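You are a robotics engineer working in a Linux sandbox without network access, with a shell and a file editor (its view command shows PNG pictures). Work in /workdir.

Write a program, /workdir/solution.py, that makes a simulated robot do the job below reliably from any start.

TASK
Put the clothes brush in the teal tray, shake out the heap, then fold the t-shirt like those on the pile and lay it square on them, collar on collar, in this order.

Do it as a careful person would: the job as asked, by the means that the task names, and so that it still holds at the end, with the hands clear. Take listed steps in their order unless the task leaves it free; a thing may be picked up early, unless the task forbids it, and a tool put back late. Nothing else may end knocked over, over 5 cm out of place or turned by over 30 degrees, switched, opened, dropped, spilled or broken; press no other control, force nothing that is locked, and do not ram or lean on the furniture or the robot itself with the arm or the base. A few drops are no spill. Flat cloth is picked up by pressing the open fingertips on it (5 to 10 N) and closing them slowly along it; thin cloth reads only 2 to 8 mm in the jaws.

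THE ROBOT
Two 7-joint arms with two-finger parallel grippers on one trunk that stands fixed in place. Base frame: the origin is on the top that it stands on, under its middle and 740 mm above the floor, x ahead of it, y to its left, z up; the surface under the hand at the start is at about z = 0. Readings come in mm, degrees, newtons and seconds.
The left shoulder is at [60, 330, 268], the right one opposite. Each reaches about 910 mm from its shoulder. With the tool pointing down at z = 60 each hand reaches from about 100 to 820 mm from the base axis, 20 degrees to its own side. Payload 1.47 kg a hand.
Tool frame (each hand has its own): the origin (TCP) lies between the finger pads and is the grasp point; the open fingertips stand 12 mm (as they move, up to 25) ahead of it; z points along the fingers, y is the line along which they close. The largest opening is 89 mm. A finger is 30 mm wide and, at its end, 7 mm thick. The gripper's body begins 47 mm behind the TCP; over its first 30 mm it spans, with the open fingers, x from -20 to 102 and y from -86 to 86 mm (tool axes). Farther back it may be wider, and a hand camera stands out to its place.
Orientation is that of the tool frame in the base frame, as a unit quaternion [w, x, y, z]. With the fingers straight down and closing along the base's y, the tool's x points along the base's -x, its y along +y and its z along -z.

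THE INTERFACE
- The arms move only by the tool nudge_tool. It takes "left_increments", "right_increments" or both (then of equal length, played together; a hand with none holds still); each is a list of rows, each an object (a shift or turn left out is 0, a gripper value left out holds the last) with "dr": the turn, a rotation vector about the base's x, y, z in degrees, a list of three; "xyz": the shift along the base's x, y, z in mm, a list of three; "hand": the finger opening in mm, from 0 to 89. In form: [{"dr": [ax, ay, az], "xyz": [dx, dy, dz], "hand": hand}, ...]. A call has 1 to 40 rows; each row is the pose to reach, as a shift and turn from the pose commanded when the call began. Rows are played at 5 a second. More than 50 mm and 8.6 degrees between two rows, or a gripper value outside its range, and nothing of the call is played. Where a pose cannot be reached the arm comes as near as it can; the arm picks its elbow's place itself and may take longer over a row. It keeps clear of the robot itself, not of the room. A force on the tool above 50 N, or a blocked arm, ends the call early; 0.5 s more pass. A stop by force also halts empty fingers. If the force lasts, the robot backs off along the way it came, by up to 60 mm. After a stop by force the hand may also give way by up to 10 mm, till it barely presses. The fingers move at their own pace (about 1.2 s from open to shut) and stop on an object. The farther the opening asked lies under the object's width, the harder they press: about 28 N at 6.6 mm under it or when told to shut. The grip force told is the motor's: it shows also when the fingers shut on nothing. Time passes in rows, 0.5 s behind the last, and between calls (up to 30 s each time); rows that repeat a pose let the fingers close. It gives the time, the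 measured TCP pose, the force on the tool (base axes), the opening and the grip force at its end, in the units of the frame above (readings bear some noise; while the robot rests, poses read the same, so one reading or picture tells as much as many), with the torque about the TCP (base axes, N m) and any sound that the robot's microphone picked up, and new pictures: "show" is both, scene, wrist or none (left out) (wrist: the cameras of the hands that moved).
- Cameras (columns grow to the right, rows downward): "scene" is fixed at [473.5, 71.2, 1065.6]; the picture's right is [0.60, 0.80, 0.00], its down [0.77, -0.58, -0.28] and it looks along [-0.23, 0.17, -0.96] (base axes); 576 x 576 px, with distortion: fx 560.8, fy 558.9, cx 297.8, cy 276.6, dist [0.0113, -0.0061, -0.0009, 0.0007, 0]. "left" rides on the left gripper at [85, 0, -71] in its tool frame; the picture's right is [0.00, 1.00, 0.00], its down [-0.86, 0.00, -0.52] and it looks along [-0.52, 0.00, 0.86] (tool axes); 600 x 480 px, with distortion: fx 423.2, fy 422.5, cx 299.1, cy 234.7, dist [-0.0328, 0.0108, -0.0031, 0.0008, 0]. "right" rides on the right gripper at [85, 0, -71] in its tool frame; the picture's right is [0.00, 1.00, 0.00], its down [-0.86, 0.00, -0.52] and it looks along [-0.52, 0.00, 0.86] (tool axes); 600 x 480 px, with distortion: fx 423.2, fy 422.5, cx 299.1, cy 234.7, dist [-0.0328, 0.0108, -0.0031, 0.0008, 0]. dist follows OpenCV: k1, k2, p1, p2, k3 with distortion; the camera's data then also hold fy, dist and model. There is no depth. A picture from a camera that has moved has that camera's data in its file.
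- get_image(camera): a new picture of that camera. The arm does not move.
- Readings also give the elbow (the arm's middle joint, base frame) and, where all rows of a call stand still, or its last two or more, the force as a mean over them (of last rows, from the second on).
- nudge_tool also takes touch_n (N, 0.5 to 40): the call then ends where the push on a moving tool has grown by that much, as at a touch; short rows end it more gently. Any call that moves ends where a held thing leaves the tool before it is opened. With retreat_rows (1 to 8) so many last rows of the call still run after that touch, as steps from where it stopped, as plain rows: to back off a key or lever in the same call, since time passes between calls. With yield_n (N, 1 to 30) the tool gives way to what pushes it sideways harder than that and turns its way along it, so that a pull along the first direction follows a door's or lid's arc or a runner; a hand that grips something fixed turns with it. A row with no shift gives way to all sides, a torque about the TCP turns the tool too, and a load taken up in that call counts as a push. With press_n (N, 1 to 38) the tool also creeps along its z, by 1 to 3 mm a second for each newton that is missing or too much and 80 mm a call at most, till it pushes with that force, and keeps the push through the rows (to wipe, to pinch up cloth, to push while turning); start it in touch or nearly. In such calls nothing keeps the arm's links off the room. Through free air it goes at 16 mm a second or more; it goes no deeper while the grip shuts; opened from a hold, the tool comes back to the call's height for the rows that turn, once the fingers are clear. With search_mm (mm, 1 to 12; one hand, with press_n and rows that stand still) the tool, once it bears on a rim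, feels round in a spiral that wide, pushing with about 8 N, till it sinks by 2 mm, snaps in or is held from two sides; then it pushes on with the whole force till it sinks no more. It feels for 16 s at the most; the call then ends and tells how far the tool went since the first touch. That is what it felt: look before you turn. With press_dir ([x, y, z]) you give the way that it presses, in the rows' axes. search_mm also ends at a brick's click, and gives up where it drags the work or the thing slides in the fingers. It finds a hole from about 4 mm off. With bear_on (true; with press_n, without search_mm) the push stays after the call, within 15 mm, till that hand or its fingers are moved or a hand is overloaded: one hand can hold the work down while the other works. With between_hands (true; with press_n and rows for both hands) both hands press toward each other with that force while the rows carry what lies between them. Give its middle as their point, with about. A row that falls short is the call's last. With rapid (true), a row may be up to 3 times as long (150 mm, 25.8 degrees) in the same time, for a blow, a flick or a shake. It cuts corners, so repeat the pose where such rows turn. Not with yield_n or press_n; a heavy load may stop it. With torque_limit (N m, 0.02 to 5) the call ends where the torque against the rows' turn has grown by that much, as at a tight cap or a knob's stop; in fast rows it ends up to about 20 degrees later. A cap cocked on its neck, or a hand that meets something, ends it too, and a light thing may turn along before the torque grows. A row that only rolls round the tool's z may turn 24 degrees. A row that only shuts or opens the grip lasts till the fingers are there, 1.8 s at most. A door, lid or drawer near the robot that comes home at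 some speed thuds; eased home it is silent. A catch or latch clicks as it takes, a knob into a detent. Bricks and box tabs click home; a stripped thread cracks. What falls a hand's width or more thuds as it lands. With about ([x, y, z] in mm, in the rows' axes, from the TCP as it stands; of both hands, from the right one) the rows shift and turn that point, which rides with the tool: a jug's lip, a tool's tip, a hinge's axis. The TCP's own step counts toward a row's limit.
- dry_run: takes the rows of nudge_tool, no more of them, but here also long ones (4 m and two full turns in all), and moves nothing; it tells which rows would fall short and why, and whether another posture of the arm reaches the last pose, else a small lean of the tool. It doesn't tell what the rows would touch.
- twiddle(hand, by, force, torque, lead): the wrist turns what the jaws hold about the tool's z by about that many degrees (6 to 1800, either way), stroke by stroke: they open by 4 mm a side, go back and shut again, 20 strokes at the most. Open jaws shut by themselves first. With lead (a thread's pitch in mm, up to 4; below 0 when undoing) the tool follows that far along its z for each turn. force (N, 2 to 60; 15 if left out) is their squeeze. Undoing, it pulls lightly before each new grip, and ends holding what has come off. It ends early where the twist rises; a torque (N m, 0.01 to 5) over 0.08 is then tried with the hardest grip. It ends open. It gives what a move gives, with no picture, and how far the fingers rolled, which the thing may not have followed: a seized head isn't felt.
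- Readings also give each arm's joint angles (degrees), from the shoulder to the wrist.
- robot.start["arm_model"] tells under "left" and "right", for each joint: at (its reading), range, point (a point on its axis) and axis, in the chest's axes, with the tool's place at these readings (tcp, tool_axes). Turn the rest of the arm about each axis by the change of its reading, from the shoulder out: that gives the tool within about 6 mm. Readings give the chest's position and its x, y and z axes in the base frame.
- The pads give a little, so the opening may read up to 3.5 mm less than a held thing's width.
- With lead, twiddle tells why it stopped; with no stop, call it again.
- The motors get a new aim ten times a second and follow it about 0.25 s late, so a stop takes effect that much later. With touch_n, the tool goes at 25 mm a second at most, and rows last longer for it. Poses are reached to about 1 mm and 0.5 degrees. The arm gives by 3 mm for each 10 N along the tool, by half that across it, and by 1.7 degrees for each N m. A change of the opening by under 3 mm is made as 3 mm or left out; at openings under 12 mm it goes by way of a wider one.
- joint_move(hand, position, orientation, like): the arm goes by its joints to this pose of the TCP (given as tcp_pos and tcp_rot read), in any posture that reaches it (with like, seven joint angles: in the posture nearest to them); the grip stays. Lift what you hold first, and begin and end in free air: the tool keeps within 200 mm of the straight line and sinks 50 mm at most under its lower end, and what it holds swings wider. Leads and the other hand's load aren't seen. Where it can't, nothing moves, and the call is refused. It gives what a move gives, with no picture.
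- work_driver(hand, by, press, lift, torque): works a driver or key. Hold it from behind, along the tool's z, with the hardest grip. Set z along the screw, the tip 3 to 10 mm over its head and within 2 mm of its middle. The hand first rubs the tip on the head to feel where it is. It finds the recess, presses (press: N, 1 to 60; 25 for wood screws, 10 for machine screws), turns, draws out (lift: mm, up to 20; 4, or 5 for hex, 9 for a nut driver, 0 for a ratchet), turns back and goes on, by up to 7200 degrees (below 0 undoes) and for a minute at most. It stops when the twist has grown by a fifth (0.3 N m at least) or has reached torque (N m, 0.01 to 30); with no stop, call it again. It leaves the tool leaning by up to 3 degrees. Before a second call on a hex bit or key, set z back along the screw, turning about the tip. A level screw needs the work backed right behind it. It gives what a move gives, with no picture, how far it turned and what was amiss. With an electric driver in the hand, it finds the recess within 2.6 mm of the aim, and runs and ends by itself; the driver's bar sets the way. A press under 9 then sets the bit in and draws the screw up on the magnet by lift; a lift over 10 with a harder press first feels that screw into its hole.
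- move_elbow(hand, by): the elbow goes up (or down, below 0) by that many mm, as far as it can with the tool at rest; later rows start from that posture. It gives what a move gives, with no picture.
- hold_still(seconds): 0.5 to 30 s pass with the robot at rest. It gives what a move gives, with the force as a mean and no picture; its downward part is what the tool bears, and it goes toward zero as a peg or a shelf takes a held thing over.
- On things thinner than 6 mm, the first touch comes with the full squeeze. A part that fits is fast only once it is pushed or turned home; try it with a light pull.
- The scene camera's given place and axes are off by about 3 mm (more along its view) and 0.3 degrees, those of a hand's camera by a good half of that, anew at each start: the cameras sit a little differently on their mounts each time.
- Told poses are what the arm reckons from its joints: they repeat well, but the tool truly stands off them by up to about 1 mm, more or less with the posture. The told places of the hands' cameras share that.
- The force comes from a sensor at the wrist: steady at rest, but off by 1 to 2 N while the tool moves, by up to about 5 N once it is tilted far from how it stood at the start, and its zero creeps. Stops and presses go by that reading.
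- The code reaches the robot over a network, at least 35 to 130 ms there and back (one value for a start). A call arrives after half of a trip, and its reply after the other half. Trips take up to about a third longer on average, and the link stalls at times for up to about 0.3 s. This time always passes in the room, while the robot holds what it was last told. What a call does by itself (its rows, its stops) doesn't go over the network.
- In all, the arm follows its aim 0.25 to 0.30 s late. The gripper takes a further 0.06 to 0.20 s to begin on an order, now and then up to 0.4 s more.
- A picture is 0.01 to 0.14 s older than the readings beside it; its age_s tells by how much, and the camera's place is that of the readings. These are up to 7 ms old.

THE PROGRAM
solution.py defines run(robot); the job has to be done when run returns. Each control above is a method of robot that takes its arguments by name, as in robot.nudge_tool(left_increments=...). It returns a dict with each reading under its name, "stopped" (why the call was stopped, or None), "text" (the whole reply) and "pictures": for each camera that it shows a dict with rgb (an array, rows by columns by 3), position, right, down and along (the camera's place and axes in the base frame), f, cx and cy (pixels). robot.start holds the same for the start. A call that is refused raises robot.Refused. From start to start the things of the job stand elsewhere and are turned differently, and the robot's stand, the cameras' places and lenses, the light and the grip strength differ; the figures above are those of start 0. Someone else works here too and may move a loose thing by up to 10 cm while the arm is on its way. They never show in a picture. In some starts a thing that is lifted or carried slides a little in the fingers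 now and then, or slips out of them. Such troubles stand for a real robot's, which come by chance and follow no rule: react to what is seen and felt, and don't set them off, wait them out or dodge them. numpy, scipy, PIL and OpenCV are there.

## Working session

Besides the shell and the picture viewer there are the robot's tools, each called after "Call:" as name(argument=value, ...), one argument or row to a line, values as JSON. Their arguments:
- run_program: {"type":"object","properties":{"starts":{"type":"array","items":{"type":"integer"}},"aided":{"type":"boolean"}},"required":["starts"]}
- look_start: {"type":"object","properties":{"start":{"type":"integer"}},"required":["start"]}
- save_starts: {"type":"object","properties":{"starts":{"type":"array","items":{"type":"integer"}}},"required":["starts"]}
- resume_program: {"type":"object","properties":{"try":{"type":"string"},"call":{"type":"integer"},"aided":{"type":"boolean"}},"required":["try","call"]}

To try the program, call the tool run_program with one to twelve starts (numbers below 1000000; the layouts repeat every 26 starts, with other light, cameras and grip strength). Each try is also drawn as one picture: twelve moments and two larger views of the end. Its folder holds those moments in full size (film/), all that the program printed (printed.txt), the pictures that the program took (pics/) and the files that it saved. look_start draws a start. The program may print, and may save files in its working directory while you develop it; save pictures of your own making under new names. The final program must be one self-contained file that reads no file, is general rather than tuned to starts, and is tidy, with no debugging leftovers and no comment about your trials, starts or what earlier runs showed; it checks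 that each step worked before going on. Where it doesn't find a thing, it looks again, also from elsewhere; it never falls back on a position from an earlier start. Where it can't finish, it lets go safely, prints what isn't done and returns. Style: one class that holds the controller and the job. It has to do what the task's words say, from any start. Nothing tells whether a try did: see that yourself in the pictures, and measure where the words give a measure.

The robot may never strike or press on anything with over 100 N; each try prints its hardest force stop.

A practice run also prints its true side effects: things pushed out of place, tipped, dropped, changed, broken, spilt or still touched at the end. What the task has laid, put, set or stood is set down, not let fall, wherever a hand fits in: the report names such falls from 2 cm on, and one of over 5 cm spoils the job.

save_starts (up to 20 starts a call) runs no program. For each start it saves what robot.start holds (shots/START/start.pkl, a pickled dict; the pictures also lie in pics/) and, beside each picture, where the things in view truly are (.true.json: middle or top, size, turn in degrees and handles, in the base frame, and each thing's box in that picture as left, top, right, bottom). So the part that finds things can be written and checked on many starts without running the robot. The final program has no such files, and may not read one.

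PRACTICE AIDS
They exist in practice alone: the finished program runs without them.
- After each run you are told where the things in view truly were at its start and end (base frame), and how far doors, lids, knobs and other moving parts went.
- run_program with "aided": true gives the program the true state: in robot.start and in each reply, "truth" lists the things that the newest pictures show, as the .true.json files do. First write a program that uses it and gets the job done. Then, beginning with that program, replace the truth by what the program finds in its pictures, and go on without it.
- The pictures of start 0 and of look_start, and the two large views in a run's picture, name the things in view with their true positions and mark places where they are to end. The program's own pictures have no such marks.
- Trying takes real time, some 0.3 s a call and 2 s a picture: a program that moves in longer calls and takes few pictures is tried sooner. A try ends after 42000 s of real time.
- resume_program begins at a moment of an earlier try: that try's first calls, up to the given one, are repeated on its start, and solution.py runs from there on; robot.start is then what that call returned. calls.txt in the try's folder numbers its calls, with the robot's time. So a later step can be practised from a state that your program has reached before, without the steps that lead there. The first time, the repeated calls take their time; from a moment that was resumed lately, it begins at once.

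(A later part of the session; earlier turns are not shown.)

Call:
run_program(
  starts=[0,2,3,7,1,11,5,9,4,13,6,10],
)

```text
start 0: the program ran to its end; ended at 264 s after 93 calls; force stops 0; side effects: none; picture: runs/008_start0/film.png
truly, at the start (base frame, mm): clothes brush middle [487.0, 251.0, 15.0], turned 73.0 degrees; teal tray top [361.0, 646.0, 4.0], turned 85.0 degrees; orange t-shirt middle [438.0, 11.0, 37.0], its own corners (two of the hem, then the upper outer ends) [[521.0, 2.0, 2.0], [430.0, -15.0, 2.0], [420.0, 113.0, 1.0], [495.0, -63.0, 1.0]], the middle of its top edge [342.0, 75.0, 2.0], 17% lying open; folded orange t-shirt middle [374.0, 460.0, 40.0], turned 91.0 degrees; folded orange t-shirt middle [377.0, 456.0, 19.0], turned 88.0 degrees; shirt board middle [377.0, 458.0, 5.0], turned 90.0 degrees; teal tray middle [361.0, 646.0, 10.0], turned 85.0 degrees; yellow duster middle [118.0, 658.0, 22.0], its own corners [[-4.0, 639.0, 21.0], [58.0, 664.0, 0.0], [226.0, 642.0, 2.0], [251.0, 664.0, 25.0]], 20% lying open
truly, at the end (base frame, mm): clothes brush middle [361.0, 643.0, 19.0], turned 86.0 degrees; teal tray top [361.0, 646.0, 4.0], turned 85.0 degrees; orange t-shirt middle [426.0, 406.0, 55.0], its own corners (two of the hem, then the upper outer ends) [[375.0, 324.0, 53.0], [372.0, 352.0, 70.0], [350.0, 516.0, 51.0], [401.0, 462.0, 57.0]], the middle of its top edge [438.0, 461.0, 121.0], 24% lying open; folded orange t-shirt middle [374.0, 460.0, 40.0], turned 91.0 degrees

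start 2: the simulator could not run this start; take another

start 3: the program ran to its end; ended at 233 s after 82 calls; force stops 0; side effects: none; picture: runs/008_start3/film.png
truly, at the start (base frame, mm): clothes brush middle [479.0, 255.0, 15.0], turned 69.0 degrees; teal tray top [428.0, 647.0, 4.0], turned 85.0 degrees; orange t-shirt middle [432.0, 29.0, 37.0], its own corners (two of the hem, then the upper outer ends) [[349.0, 38.0, 2.0], [440.0, 55.0, 2.0], [450.0, -73.0, 1.0], [375.0, 103.0, 1.0]], the middle of its top edge [528.0, -35.0, 2.0], 17% lying open; folded orange t-shirt middle [348.0, 448.0, 40.0], turned 97.0 degrees; folded orange t-shirt middle [347.0, 440.0, 19.0], turned 94.0 degrees; shirt board middle [350.0, 447.0, 5.0], turned 96.0 degrees; teal tray middle [428.0, 647.0, 10.0], turned 85.0 degrees
truly, at the end (base frame, mm): clothes brush middle [429.0, 645.0, 19.0], turned 85.0 degrees; teal tray top [428.0, 647.0, 4.0], turned 85.0 degrees; orange t-shirt middle [365.0, 397.0, 51.0], its own corners (two of the hem, then the upper outer ends) [[489.0, 177.0, 3.0], [265.0, 281.0, 14.0], [345.0, 529.0, 57.0], [307.0, 441.0, 56.0]], the middle of its top edge [312.0, 466.0, 71.0], 35% lying open; folded orange t-shirt middle [348.0, 448.0, 40.0], turned 97.0 degrees

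start 7: the program ran to its end; ended at 179 s after 55 calls; force stops 0; side effects: none; picture: runs/008_start7/film.png
truly, at the start (base frame, mm): clothes brush middle [484.0, 288.0, 15.0], turned 88.0 degrees; teal tray top [449.0, 650.0, 4.0], turned 88.0 degrees; orange t-shirt middle [429.0, -3.0, 38.0], its own corners (two of the hem, then the upper outer ends) [[453.0, -59.0, 4.0], [410.0, -17.0, 2.0], [443.0, 117.0, 1.0], [499.0, -8.0, 1.0]], the middle of its top edge [432.0, 22.0, 68.0], 16% lying open; folded orange t-shirt middle [345.0, 461.0, 40.0], turned 89.0 degrees; folded orange t-shirt middle [348.0, 459.0, 19.0], turned 87.0 degrees; shirt board middle [348.0, 460.0, 5.0], turned 88.0 degrees; teal tray middle [449.0, 650.0, 10.0], turned 88.0 degrees; yellow duster middle [118.0, 658.0, 22.0], its own corners [[-4.0, 639.0, 21.0], [58.0, 664.0, 0.0], [226.0, 642.0, 2.0], [251.0, 664.0, 25.0]], 20% lying open
truly, at the end (base frame, mm): clothes brush middle [449.0, 649.0, 19.0], turned 88.0 degrees; teal tray top [449.0, 650.0, 4.0], turned 88.0 degrees; orange t-shirt middle [368.0, 7.0, 6.0], its own corners (two of the hem, then the upper outer ends) [[138.0, -141.0, 11.0], [167.0, 142.0, 2.0], [521.0, 111.0, 2.0], [510.0, -135.0, 18.0]], the middle of its top edge [574.0, 28.0, 4.0], 77% lying open

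start 1: the program ran to its end; ended at 215 s after 75 calls; force stops 0; side effects: none; picture: runs/008_start1/film.png
truly, at the start (base frame, mm): clothes brush middle [443.0, 247.0, 15.0], turned 84.0 degrees; teal tray top [388.0, 643.0, 4.0], turned 72.0 degrees; orange t-shirt middle [438.0, 11.0, 37.0], its own corners (two of the hem, then the upper outer ends) [[521.0, 2.0, 2.0], [430.0, -15.0, 2.0], [420.0, 113.0, 1.0], [495.0, -63.0, 1.0]], the middle of its top edge [342.0, 75.0, 2.0], 17% lying open; folded orange t-shirt middle [425.0, 436.0, 40.0], turned 94.0 degrees; folded orange t-shirt middle [424.0, 430.0, 19.0], turned 92.0 degrees; shirt board middle [427.0, 435.0, 5.0], turned 93.0 degrees; teal tray middle [388.0, 643.0, 10.0], turned 72.0 degrees
truly, at the end (base frame, mm): clothes brush middle [388.0, 643.0, 19.0], turned 72.0 degrees; teal tray top [388.0, 643.0, 4.0], turned 72.0 degrees; orange t-shirt middle [466.0, 457.0, 71.0], its own corners (two of the hem, then the upper outer ends) [[458.0, 385.0, 100.0], [424.0, 473.0, 104.0], [437.0, 435.0, 101.0], [575.0, 464.0, 12.0]], the middle of its top edge [417.0, 533.0, 60.0], 21% lying open; folded orange t-shirt middle [424.0, 436.0, 40.0], turned 94.0 degrees

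start 11: the program ran to its end; ended at 258 s after 86 calls; force stops 0; side effects: tj shirt on the floor; picture: runs/008_start11/film.png
truly, at the start (base frame, mm): clothes brush middle [462.0, 255.0, 15.0], turned 120.0 degrees; teal tray top [435.0, 645.0, 4.0], turned 90.0 degrees; orange t-shirt middle [441.0, 43.0, 38.0], its own corners (two of the hem, then the upper outer ends) [[417.0, 99.0, 4.0], [460.0, 57.0, 2.0], [427.0, -77.0, 1.0], [371.0, 48.0, 1.0]], the middle of its top edge [438.0, 18.0, 68.0], 16% lying open; folded orange t-shirt middle [411.0, 459.0, 40.0], turned 93.0 degrees; folded orange t-shirt middle [413.0, 455.0, 19.0], turned 90.0 degrees; shirt board middle [414.0, 458.0, 5.0], turned 91.0 degrees; teal tray middle [435.0, 645.0, 10.0], turned 90.0 degrees; yellow duster middle [118.0, 658.0, 22.0], its own corners [[-4.0, 639.0, 21.0], [58.0, 664.0, 0.0], [226.0, 642.0, 2.0], [251.0, 664.0, 25.0]], 20% lying open
truly, at the end (base frame, mm): clothes brush middle [433.0, 644.0, 19.0], turned 90.0 degrees; teal tray top [435.0, 645.0, 4.0], turned 90.0 degrees; orange t-shirt middle [658.0, 7.0, -712.0], its own corners (two of the hem, then the upper outer ends) [[600.0, 15.0, -738.0], [646.0, -40.0, -739.0], [779.0, -47.0, -732.0], [691.0, 34.0, -733.0]], the middle of its top edge [710.0, 60.0, -708.0], 19% lying open; folded orange t-shirt middle [411.0, 459.0, 40.0], turned 93.0 degrees; folded orange t-shirt middle [413.0, 455.0, 19.0], turned 90.0 degrees; shirt board middle [414.0, 458.0, 5.0], turned 91.0 degrees
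Not done: the t-shirt is nowhere to be seen

start 5: the program ran to its end; ended at 272 s after 97 calls; force stops 0; side effects: none; picture: runs/008_start5/film.png
truly, at the start (base frame, mm): clothes brush middle [532.0, 249.0, 15.0], turned 85.0 degrees; teal tray top [407.0, 647.0, 4.0], turned 61.0 degrees; orange t-shirt middle [432.0, 29.0, 37.0], its own corners (two of the hem, then the upper outer ends) [[349.0, 38.0, 2.0], [440.0, 55.0, 2.0], [450.0, -73.0, 1.0], [375.0, 103.0, 1.0]], the middle of its top edge [528.0, -35.0, 2.0], 17% lying open; folded orange t-shirt middle [400.0, 431.0, 40.0], turned 90.0 degrees; folded orange t-shirt middle [403.0, 428.0, 19.0], turned 88.0 degrees; shirt board middle [403.0, 430.0, 5.0], turned 89.0 degrees; teal tray middle [407.0, 647.0, 10.0], turned 61.0 degrees
truly, at the end (base frame, mm): clothes brush middle [408.0, 648.0, 19.0], turned 61.0 degrees; orange t-shirt middle [483.0, 463.0, 63.0], its own corners (two of the hem, then the upper outer ends) [[384.0, 351.0, 56.0], [432.0, 545.0, 70.0], [469.0, 457.0, 78.0], [597.0, 393.0, 1.0]], the middle of its top edge [461.0, 569.0, 83.0], 28% lying open; folded orange t-shirt middle [400.0, 431.0, 40.0], turned 90.0 degrees

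start 9: the program ran to its end; ended at 189 s after 60 calls; force stops 0; side effects: none; picture: runs/008_start9/film.png
truly, at the start (base frame, mm): clothes brush middle [504.0, 257.0, 15.0], turned 64.0 degrees; teal tray top [421.0, 638.0, 4.0], turned 88.0 degrees; orange t-shirt middle [429.0, -3.0, 38.0], its own corners (two of the hem, then the upper outer ends) [[453.0, -59.0, 4.0], [410.0, -17.0, 2.0], [443.0, 117.0, 1.0], [499.0, -8.0, 1.0]], the middle of its top edge [432.0, 22.0, 68.0], 16% lying open; yellow duster middle [118.0, 658.0, 22.0], its own corners [[-4.0, 639.0, 21.0], [58.0, 664.0, 0.0], [226.0, 642.0, 2.0], [251.0, 664.0, 25.0]], 20% lying open; teal tray middle [421.0, 638.0, 10.0], turned 88.0 degrees; folded orange t-shirt middle [372.0, 447.0, 40.0], turned 94.0 degrees
truly, at the end (base frame, mm): clothes brush middle [422.0, 634.0, 19.0], turned 89.0 degrees; teal tray top [421.0, 638.0, 4.0], turned 88.0 degrees; orange t-shirt middle [447.0, 57.0, 7.0], its own corners (two of the hem, then the upper outer ends) [[638.0, 73.0, -58.0], [529.0, -184.0, 1.0], [248.0, -111.0, 12.0], [498.0, 149.0, 1.0]], the middle of its top edge [300.0, 167.0, 2.0], 65% lying open
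exception

start 4: the program ran to its end; ended at 268 s after 83 calls; force stops 0; side effects: none; picture: runs/008_start4/film.png
truly, at the start (base frame, mm): clothes brush middle [459.0, 255.0, 15.0], turned 103.0 degrees; teal tray top [418.0, 639.0, 4.0], turned 91.0 degrees; orange t-shirt middle [438.0, 11.0, 37.0], its own corners (two of the hem, then the upper outer ends) [[521.0, 2.0, 2.0], [430.0, -15.0, 2.0], [420.0, 113.0, 1.0], [495.0, -63.0, 1.0]], the middle of its top edge [342.0, 75.0, 2.0], 17% lying open; folded orange t-shirt middle [437.0, 444.0, 40.0], turned 94.0 degrees; folded orange t-shirt middle [436.0, 438.0, 19.0], turned 92.0 degrees; shirt board middle [439.0, 443.0, 5.0], turned 93.0 degrees; teal tray middle [418.0, 639.0, 10.0], turned 91.0 degrees; yellow duster middle [118.0, 658.0, 22.0], its own corners [[-4.0, 639.0, 21.0], [58.0, 664.0, 0.0], [226.0, 642.0, 2.0], [251.0, 664.0, 25.0]], 20% lying open
truly, at the end (base frame, mm): clothes brush middle [419.0, 637.0, 19.0], turned 91.0 degrees; teal tray top [418.0, 639.0, 4.0], turned 91.0 degrees; orange t-shirt middle [443.0, 54.0, 16.0], its own corners (two of the hem, then the upper outer ends) [[255.0, 2.0, 18.0], [278.0, 108.0, 17.0], [503.0, 88.0, 18.0], [571.0, 108.0, 4.0]], the middle of its top edge [607.0, 26.0, 2.0], 31% lying open; folded orange t-shirt middle [437.0, 444.0, 40.0], turned 94.0 degrees; folded orange t-shirt middle [436.0, 438.0, 19.0], turned 92.0 degrees; shirt board middle [439.0, 443.0, 5.0], turned 93.0 degrees
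Not done: the cloth is not in the fingers

start 13: the program ran to its end; ended at 222 s after 76 calls; force stops 0; side effects: none; picture: runs/008_start13/film.png
truly, at the start (base frame, mm): clothes brush middle [536.0, 264.0, 15.0], turned 69.0 degrees; teal tray top [435.0, 645.0, 4.0], turned 90.0 degrees; orange t-shirt middle [441.0, 43.0, 38.0], its own corners (two of the hem, then the upper outer ends) [[417.0, 99.0, 4.0], [460.0, 57.0, 2.0], [427.0, -77.0, 1.0], [371.0, 48.0, 1.0]], the middle of its top edge [438.0, 18.0, 68.0], 16% lying open; folded orange t-shirt middle [371.0, 456.0, 40.0], turned 96.0 degrees; folded orange t-shirt middle [370.0, 449.0, 19.0], turned 94.0 degrees; shirt board middle [373.0, 456.0, 5.0], turned 95.0 degrees
truly, at the end (base frame, mm): clothes brush middle [435.0, 642.0, 19.0], turned 90.0 degrees; orange t-shirt middle [431.0, 458.0, 63.0], its own corners (two of the hem, then the upper outer ends) [[506.0, 452.0, 11.0], [546.0, 494.0, 2.0], [410.0, 438.0, 72.0], [450.0, 451.0, 92.0]], the middle of its top edge [501.0, 503.0, 57.0], 22% lying open; folded orange t-shirt middle [371.0, 456.0, 40.0], turned 96.0 degrees

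start 6: the program ran to its end; ended at 213 s after 75 calls; force stops 0; side effects: none; picture: runs/008_start6/film.png
truly, at the start (base frame, mm): clothes brush middle [532.0, 262.0, 15.0], turned 82.0 degrees; teal tray top [363.0, 636.0, 4.0], turned 91.0 degrees; orange t-shirt middle [432.0, 29.0, 37.0], its own corners (two of the hem, then the upper outer ends) [[349.0, 38.0, 2.0], [440.0, 55.0, 2.0], [450.0, -73.0, 1.0], [375.0, 103.0, 1.0]], the middle of its top edge [528.0, -35.0, 2.0], 17% lying open; folded orange t-shirt middle [378.0, 445.0, 40.0], turned 98.0 degrees; folded orange t-shirt middle [378.0, 436.0, 19.0], turned 95.0 degrees; shirt board middle [381.0, 444.0, 5.0], turned 97.0 degrees; teal tray middle [363.0, 636.0, 10.0], turned 91.0 degrees
truly, at the end (base frame, mm): clothes brush middle [363.0, 635.0, 19.0], turned 90.0 degrees; orange t-shirt middle [445.0, 393.0, 45.0], its own corners (two of the hem, then the upper outer ends) [[339.0, 387.0, 74.0], [335.0, 471.0, 68.0], [547.0, 327.0, 17.0], [496.0, 293.0, 9.0]], the middle of its top edge [564.0, 273.0, 2.0], 36% lying open; folded orange t-shirt middle [378.0, 445.0, 40.0], turned 98.0 degrees

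start 10: the program ran to its end; ended at 52 s after 22 calls; force stops 0; side effects: tj shirt is still touched; picture: runs/008_start10/film.png
truly, at the start (base frame, mm): clothes brush middle [463.0, 252.0, 15.0], turned 84.0 degrees; teal tray top [355.0, 632.0, 4.0], turned 89.0 degrees; orange t-shirt middle [429.0, -3.0, 38.0], its own corners (two of the hem, then the upper outer ends) [[453.0, -59.0, 4.0], [410.0, -17.0, 2.0], [443.0, 117.0, 1.0], [499.0, -8.0, 1.0]], the middle of its top edge [432.0, 22.0, 68.0], 16% lying open; folded orange t-shirt middle [390.0, 442.0, 40.0], turned 87.0 degrees; folded orange t-shirt middle [393.0, 441.0, 19.0], turned 85.0 degrees; shirt board middle [392.0, 440.0, 5.0], turned 86.0 degrees; teal tray middle [355.0, 632.0, 10.0], turned 89.0 degrees
truly, at the end (base frame, mm): clothes brush middle [354.0, 630.0, 19.0], turned 90.0 degrees; teal tray top [355.0, 632.0, 4.0], turned 89.0 degrees; orange t-shirt middle [335.0, -45.0, 29.0], its own corners (two of the hem, then the upper outer ends) [[433.0, -148.0, 2.0], [425.0, -77.0, 4.0], [353.0, 5.0, 1.0], [384.0, 5.0, 64.0]], the middle of its top edge [298.0, -17.0, 38.0], 18% lying open; folded orange t-shirt middle [390.0, 442.0, 40.0], turned 87.0 degrees; folded orange t-shirt middle [393.0, 441.0, 19.0], turned 85.0 degrees; shirt board middle [392.0, 440.0, 5.0], turned 86.0 degrees
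Not done: a move ended early: out of reach
```

```bash
cd /workdir && for s in 0 3 7 1; do echo "=== $s"; grep -v -E ' (pressed|stretch) ' runs/008_start$s/log.txt | cut -c1-230; done
```

```text
=== 0
#0 0/0 variant edge across False 45 sleeves True edge True | l [365,547,313] o88.7 Fz0.0 r [389,44,291] o88.7 Fz0.0
#15 30/91 state v01 edge None None | l [369,259,490] o88.7 Fz0.0 r [370,-300,490] o88.7 Fz0.0
#17 37/422 pinched | l [370,260,490] o88.7 Fz0.0 r [447,71,110] o10.1 Fz-0.3
#18 44/804 tail v02 | l [371,211,395] o88.7 Fz0.3 r [390,-320,191] o9.2 Fz-0.4
#20 53/1285 pinched | l [412,-66,110] o5.2 Fz-0.1 r [391,-319,191] o9.2 Fz-0.3
#21 61/1605 tail v03 | l [391,280,191] o4.9 Fz-0.3 r [370,-251,396] o88.7 Fz-0.1
#23 70/1960 pinched | l [391,279,191] o4.9 Fz-0.4 r [390,-47,109] o3.6 Fz-0.4
#33 91/2738 state v04 edge 325 0.07 | l [371,261,490] o88.7 Fz0.0 r [370,-300,490] o88.7 Fz0.0
#35 104/3194 pinched | l [400,132,489] o4.0 Fz-0.3 r [400,-171,490] o4.0 Fz0.0
#41 119/3559 state v05 edge 310 0.014 | l [370,259,490] o88.7 Fz0.0 r [370,-300,490] o88.7 Fz0.0
#43 128/3853 pinched | l [401,127,490] o3.2 Fz-0.8 r [400,-166,490] o4.9 Fz-0.5
#48 142/4221 state v06 hem 340 0.045 | l [370,260,490] o88.7 Fz0.0 r [370,-300,490] o88.4 Fz0.0
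#48 142/4221 hem known True face up True 1 | l [370,260,490] o88.7 Fz0.0 r [370,-300,490] o88.4 Fz0.0
#50 153/4479 pinched | l [400,137,490] o3.6 Fz-0.3 r [400,-177,490] o3.6 Fz-0.3
#54 168/4868 state v07 hem 356 0.01 | l [370,259,490] o88.7 Fz0.0 r [371,-300,490] o88.7 Fz0.0
#54 168/4868 open? ([136,31] [1,-0.02]) [356,360,362,360,358,366,374,410,430,440,400] 415.900524625346 | l [370,259,490] o88.7 Fz0.0 r [371,-300,490] o88.7 Fz0.0
#56 176/5059 pinched | l [446,252,50] o4.9 Fz-0.2 r [486,-175,50] o4.0 Fz-0.4
#57 177/5090 sleeves 1 3 2.2 | l [459,264,50] o4.9 Fz0.2 r [480,-196,50] o4.0 Fz-0.6
#59 183/5180 sleeves out v08 ([180,48] [0.99,-0.12]) | l [370,260,490] o88.4 Fz0.0 r [370,-299,490] o88.7 Fz0.0
#61 192/5403 pinched | l [469,265,50] o4.3 Fz-0.3 r [493,-174,49] o4.0 Fz-0.2
#62 192/5438 sleeves 1 3 2.7 | l [496,266,51] o4.3 Fz-0.4 r [491,-200,50] o4.0 Fz-0.2
#64 198/5534 sleeves out v09 ([216,41] [1,-0.07]) | l [370,260,491] o88.7 Fz0.0 r [370,-300,489] o88.4 Fz0.0
#66 208/5842 pinched | l [261,93,11] o3.6 Fz2.2 r [510,65,12] o4.0 Fz2.3
#68 213/5929 side v10 ([216,41] [1,-0.07]) | l [370,260,490] o88.4 Fz0.0 r [371,-301,491] o88.7 Fz0.0
#71 223/6131 pinched | l [511,-5,11] o4.3 Fz1.0 r [225,31,12] o3.6 Fz6.8
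#73 228/6225 side v11 ([216,41] [1,-0.07]) | l [370,260,491] o88.7 Fz0.0 r [370,-300,490] o88.7 Fz0.0
#76 236/6385 pinched | l [390,111,19] o4.3 Fz0.5 r [408,-34,20] o1.6 Fz0.3
#79 243/6466 packet v12 ([216,41] [1,-0.07]) | l [370,260,490] o88.7 Fz0.0 r [369,-300,490] o88.7 Fz0.0
#82 250/6617 pinched | l [359,121,203] o4.9 Fz-0.2 r [349,-29,202] o3.6 Fz-0.3
#82 250/6617 lifted | l [359,121,203] o4.9 Fz-0.2 r [349,-29,202] o3.6 Fz-0.3
#85 254/6714 above | l [505,534,230] o4.9 Fz-0.4 r [506,385,230] o3.6 Fz-0.1
#88 257/6837 down | l [347,534,69] o4.9 Fz0.3 r [346,385,68] o3.6 Fz0.5
#93 264/6912 final v13 ([379,459] [1,0]) | l [400,546,451] o88.7 Fz0.0 r [371,-100,350] o88.7 Fz-0.1
=== 3
#0 0/0 variant side across True 45 sleeves True edge True | l [433,448,282] o88.8 Fz0.0 r [462,30,314] o88.8 Fz0.0
#15 32/104 state v01 edge None None | l [370,259,491] o88.8 Fz0.0 r [370,-300,490] o88.8 Fz0.0
#17 39/599 pinched | l [370,260,491] o88.8 Fz0.2 r [472,55,110] o7.6 Fz-0.3
#18 46/928 tail v02 | l [370,212,395] o88.8 Fz0.2 r [391,-319,190] o6.8 Fz-0.6
#20 55/1368 pinched | l [397,-104,109] o3.6 Fz0.4 r [391,-319,190] o6.8 Fz-0.3
#21 63/1767 tail v03 | l [391,279,190] o3.2 Fz0.0 r [371,-250,395] o88.8 Fz0.0
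#23 71/2071 pinched | l [391,279,190] o3.2 Fz0.1 r [346,-92,110] o4.0 Fz0.0
#32 91/2700 state v04 hem 342 0.101 | l [370,260,490] o88.4 Fz0.0 r [370,-299,490] o88.8 Fz0.0
#32 91/2700 hem known True face up False 1 | l [370,260,490] o88.4 Fz0.0 r [370,-299,490] o88.8 Fz0.0
#35 106/3133 pinched | l [240,61,490] o4.0 Fz-0.3 r [560,59,491] o4.0 Fz-0.4
#39 116/3362 state v05 hem 358 0.067 | l [370,260,490] o88.8 Fz0.0 r [370,-300,490] o88.8 Fz0.0
#39 116/3362 hem known True face up True 2 | l [370,260,490] o88.8 Fz0.0 r [370,-300,490] o88.8 Fz0.0
#41 125/3589 pinched | l [400,145,490] o5.6 Fz-0.3 r [400,-185,490] o4.0 Fz-0.6
#45 138/3949 state v06 hem 353 0.032 | l [371,260,490] o88.8 Fz0.0 r [370,-301,489] o88.8 Fz0.0
#45 138/3949 open? ([135,11] [1,-0.03]) [356,356,356,358,358,360,374,408,432,450,430] 428.3209664685518 | l [371,260,490] o88.8 Fz0.0 r [370,-301,489] o88.8 Fz0.0
#47 147/4182 pinched | l [461,225,50] o4.8 Fz-0.2 r [475,-207,51] o4.4 Fz-0.6
#48 148/4225 sleeves 1 3 2.1 | l [468,238,50] o4.8 Fz-0.3 r [473,-224,51] o4.4 Fz-0.3
#50 154/4336 sleeves out v07 ([175,11] [1,-0.04]) | l [369,259,490] o88.8 Fz0.0 r [370,-300,490] o88.8 Fz0.0
#52 162/4591 pinched | l [478,221,50] o4.8 Fz0.0 r [471,-218,51] o5.6 Fz0.1
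#53 163/4635 sleeves 1 3 2.4 | l [493,233,51] o4.8 Fz0.0 r [483,-233,51] o5.6 Fz-0.1
#55 169/4743 sleeves out v08 ([208,10] [1,-0.04]) | l [370,260,490] o88.4 Fz0.0 r [370,-299,490] o88.4 Fz0.0
#57 176/4951 pinched | l [251,62,10] o2.8 Fz1.7 r [501,41,12] o4.4 Fz4.8
#59 180/5069 side v09 ([208,10] [1,-0.04]) | l [370,259,490] o88.8 Fz0.0 r [370,-300,490] o88.8 Fz0.0
#61 188/5306 pinched | l [505,-23,11] o4.0 Fz1.8 r [220,-37,13] o3.6 Fz8.8
#63 193/5419 side v10 ([208,10] [1,-0.04]) | l [370,260,490] o88.4 Fz0.0 r [370,-300,490] o88.8 Fz0.0
#65 201/5753 pinched | l [475,84,21] o6.0 Fz3.3 r [456,-85,21] o8.0 Fz1.0
#68 208/5906 packet v11 ([208,10] [1,-0.04]) | l [370,260,490] o88.8 Fz0.0 r [370,-300,490] o88.8 Fz0.0
#71 218/6142 pinched | l [376,94,246] o3.2 Fz0.2 r [368,-92,246] o3.6 Fz-0.3
#71 218/6142 lifted | l [376,94,246] o3.2 Fz0.2 r [368,-92,246] o3.6 Fz-0.3
#74 222/6261 above | l [473,554,263] o3.2 Fz0.4 r [491,368,262] o3.6 Fz-0.2
#77 226/6389 down | l [282,534,68] o3.2 Fz1.2 r [299,349,69] o3.6 Fz0.6
#82 233/6500 final v12 ([351,448] [1,0.1]) | l [400,545,450] o88.8 Fz0.0 r [370,-99,350] o88.8 Fz0.0
=== 7
#0 0/0 variant edge across True 36 sleeves True edge True | l [374,499,326] o88.8 Fz0.0 r [462,29,296] o88.8 Fz0.0
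#7 16/47 trouble the fingers met something above the brush | l [485,289,16] o70.0 Fz0.6 r [370,-300,490] o88.8 Fz0.4
#20 40/132 state v01 edge None None | l [370,260,490] o88.8 Fz0.0 r [370,-300,490] o88.8 Fz0.0
#22 52/811 pinched | l [370,260,490] o88.8 Fz0.1 r [491,14,110] o6.5 Fz-0.6
#23 59/1098 tail v02 | l [371,211,395] o88.8 Fz0.1 r [391,-319,191] o4.3 Fz-0.6
#25 71/1590 pinched | l [457,10,110] o6.0 Fz-0.3 r [391,-319,191] o4.3 Fz-0.8
#26 79/1835 tail v03 | l [390,280,190] o3.6 Fz-0.3 r [370,-251,395] o88.8 Fz-0.2
#28 88/2167 pinched | l [390,280,190] o3.6 Fz-0.3 r [270,-58,110] o4.3 Fz-0.4
#36 105/2745 state v04 edge 244 0.013 | l [370,260,489] o88.8 Fz0.0 r [369,-299,490] o88.8 Fz0.0
#38 117/3185 pinched | l [400,87,490] o4.8 Fz-0.3 r [401,-127,490] o3.6 Fz-0.2
#42 130/3473 state v05 hem 293 0.042 | l [370,259,490] o88.8 Fz0.0 r [371,-300,490] o88.8 Fz0.0
#42 130/3473 hem known True face up False 1 | l [370,259,490] o88.8 Fz0.0 r [371,-300,490] o88.8 Fz0.0
#44 143/3841 pinched | l [272,60,490] o4.3 Fz-0.6 r [528,60,490] o2.4 Fz1.1
#49 154/4077 state v06 hem 317 0.084 | l [369,260,490] o88.8 Fz0.0 r [370,-300,491] o88.3 Fz0.0
#49 154/4077 hem known True face up True 2 | l [369,260,490] o88.8 Fz0.0 r [370,-300,491] o88.3 Fz0.0
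#51 166/4469 pinched | l [401,125,490] o3.6 Fz-0.2 r [400,-165,490] o3.6 Fz-0.7
#55 179/4791 state v07 hem 383 0.043 | l [371,260,490] o88.3 Fz0.0 r [370,-300,490] o88.8 Fz0.0
#55 179/4791 hem known False face up False 2 | l [371,260,490] o88.3 Fz0.0 r [370,-300,490] o88.8 Fz0.0
timeout
=== 1
#0 0/0 variant tilt across False 36 sleeves False edge True | l [418,486,294] o88.8 Fz0.0 r [386,64,309] o88.8 Fz0.0
#15 30/93 state v01 edge None None | l [369,260,490] o88.8 Fz0.0 r [370,-300,490] o88.8 Fz0.0
#17 38/484 pinched | l [369,260,490] o88.8 Fz-0.2 r [446,73,110] o6.9 Fz-0.5
#18 45/805 tail v02 | l [371,211,395] o88.8 Fz-0.2 r [391,-319,191] o6.3 Fz-0.4
#20 53/1151 pinched | l [343,-62,110] o4.3 Fz-0.8 r [391,-319,191] o6.3 Fz-0.3
#21 60/1411 tail v03 | l [391,279,191] o3.6 Fz-1.2 r [371,-251,395] o88.8 Fz-0.2
#23 73/1825 pinched | l [391,279,191] o3.6 Fz-1.0 r [459,36,110] o5.0 Fz-0.7
#36 96/2549 state v04 hem 335 0.13 | l [370,261,490] o88.8 Fz0.0 r [370,-300,490] o88.8 Fz0.0
#36 96/2549 hem known False face up True 1 | l [370,261,490] o88.8 Fz0.0 r [370,-300,490] o88.8 Fz0.0
#38 105/2776 pinched | l [554,-101,490] o3.3 Fz-0.6 r [247,-100,490] o3.3 Fz-0.3
#42 114/2990 state v05 hem 336 0.115 | l [370,259,490] o88.8 Fz0.0 r [370,-300,490] o88.8 Fz0.0
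#42 114/2990 hem known True face up False 2 | l [370,259,490] o88.8 Fz0.0 r [370,-300,490] o88.8 Fz0.0
#44 124/3237 pinched | l [400,136,491] o4.0 Fz-0.9 r [400,-176,490] o3.3 Fz-0.2
#48 138/3548 state v06 hem 335 0.032 | l [371,260,490] o88.8 Fz0.0 r [370,-300,491] o88.8 Fz0.0
#48 138/3548 open? ([128,5] [1,0.02]) [344,342,342,340,340,340,340,336,342,364,388] 470.7974372206611 | l [371,260,490] o88.8 Fz0.0 r [370,-300,491] o88.8 Fz0.0
#50 151/3949 pinched | l [151,55,11] o4.3 Fz1.5 r [508,60,11] o5.9 Fz1.6
#52 157/4032 side v07 ([128,5] [1,0.02]) | l [370,260,490] o88.4 Fz0.0 r [370,-300,490] o88.4 Fz0.0
#54 169/4476 pinched | l [511,-24,12] o4.3 Fz1.8 r [159,-46,10] o4.0 Fz2.0
#56 176/4579 side v08 ([128,5] [1,0.02]) | l [370,261,490] o88.4 Fz0.0 r [370,-301,490] o88.8 Fz0.0
#59 187/4916 pinched | l [519,84,20] o2.6 Fz0.3 r [559,-58,21] o2.6 Fz0.2
#62 195/5058 packet v09 ([128,5] [1,0.02]) | l [371,260,491] o88.8 Fz0.0 r [369,-300,490] o88.4 Fz0.0
#64 202/5322 pinched | l [375,98,216] o3.6 Fz-0.3 r [377,-52,216] o5.0 Fz-0.5
#64 202/5322 lifted | l [375,98,216] o3.6 Fz-0.3 r [377,-52,216] o5.0 Fz-0.5
#67 206/5499 above | l [554,519,239] o3.6 Fz-0.3 r [562,369,240] o4.3 Fz-0.1
#70 209/5661 down | l [385,511,68] o3.6 Fz1.2 r [393,362,69] o4.3 Fz0.2
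#75 215/5841 final v10 ([425,438] [1,0.05]) | l [399,545,450] o88.4 Fz0.0 r [370,-99,351] o88.4 Fz0.0
```

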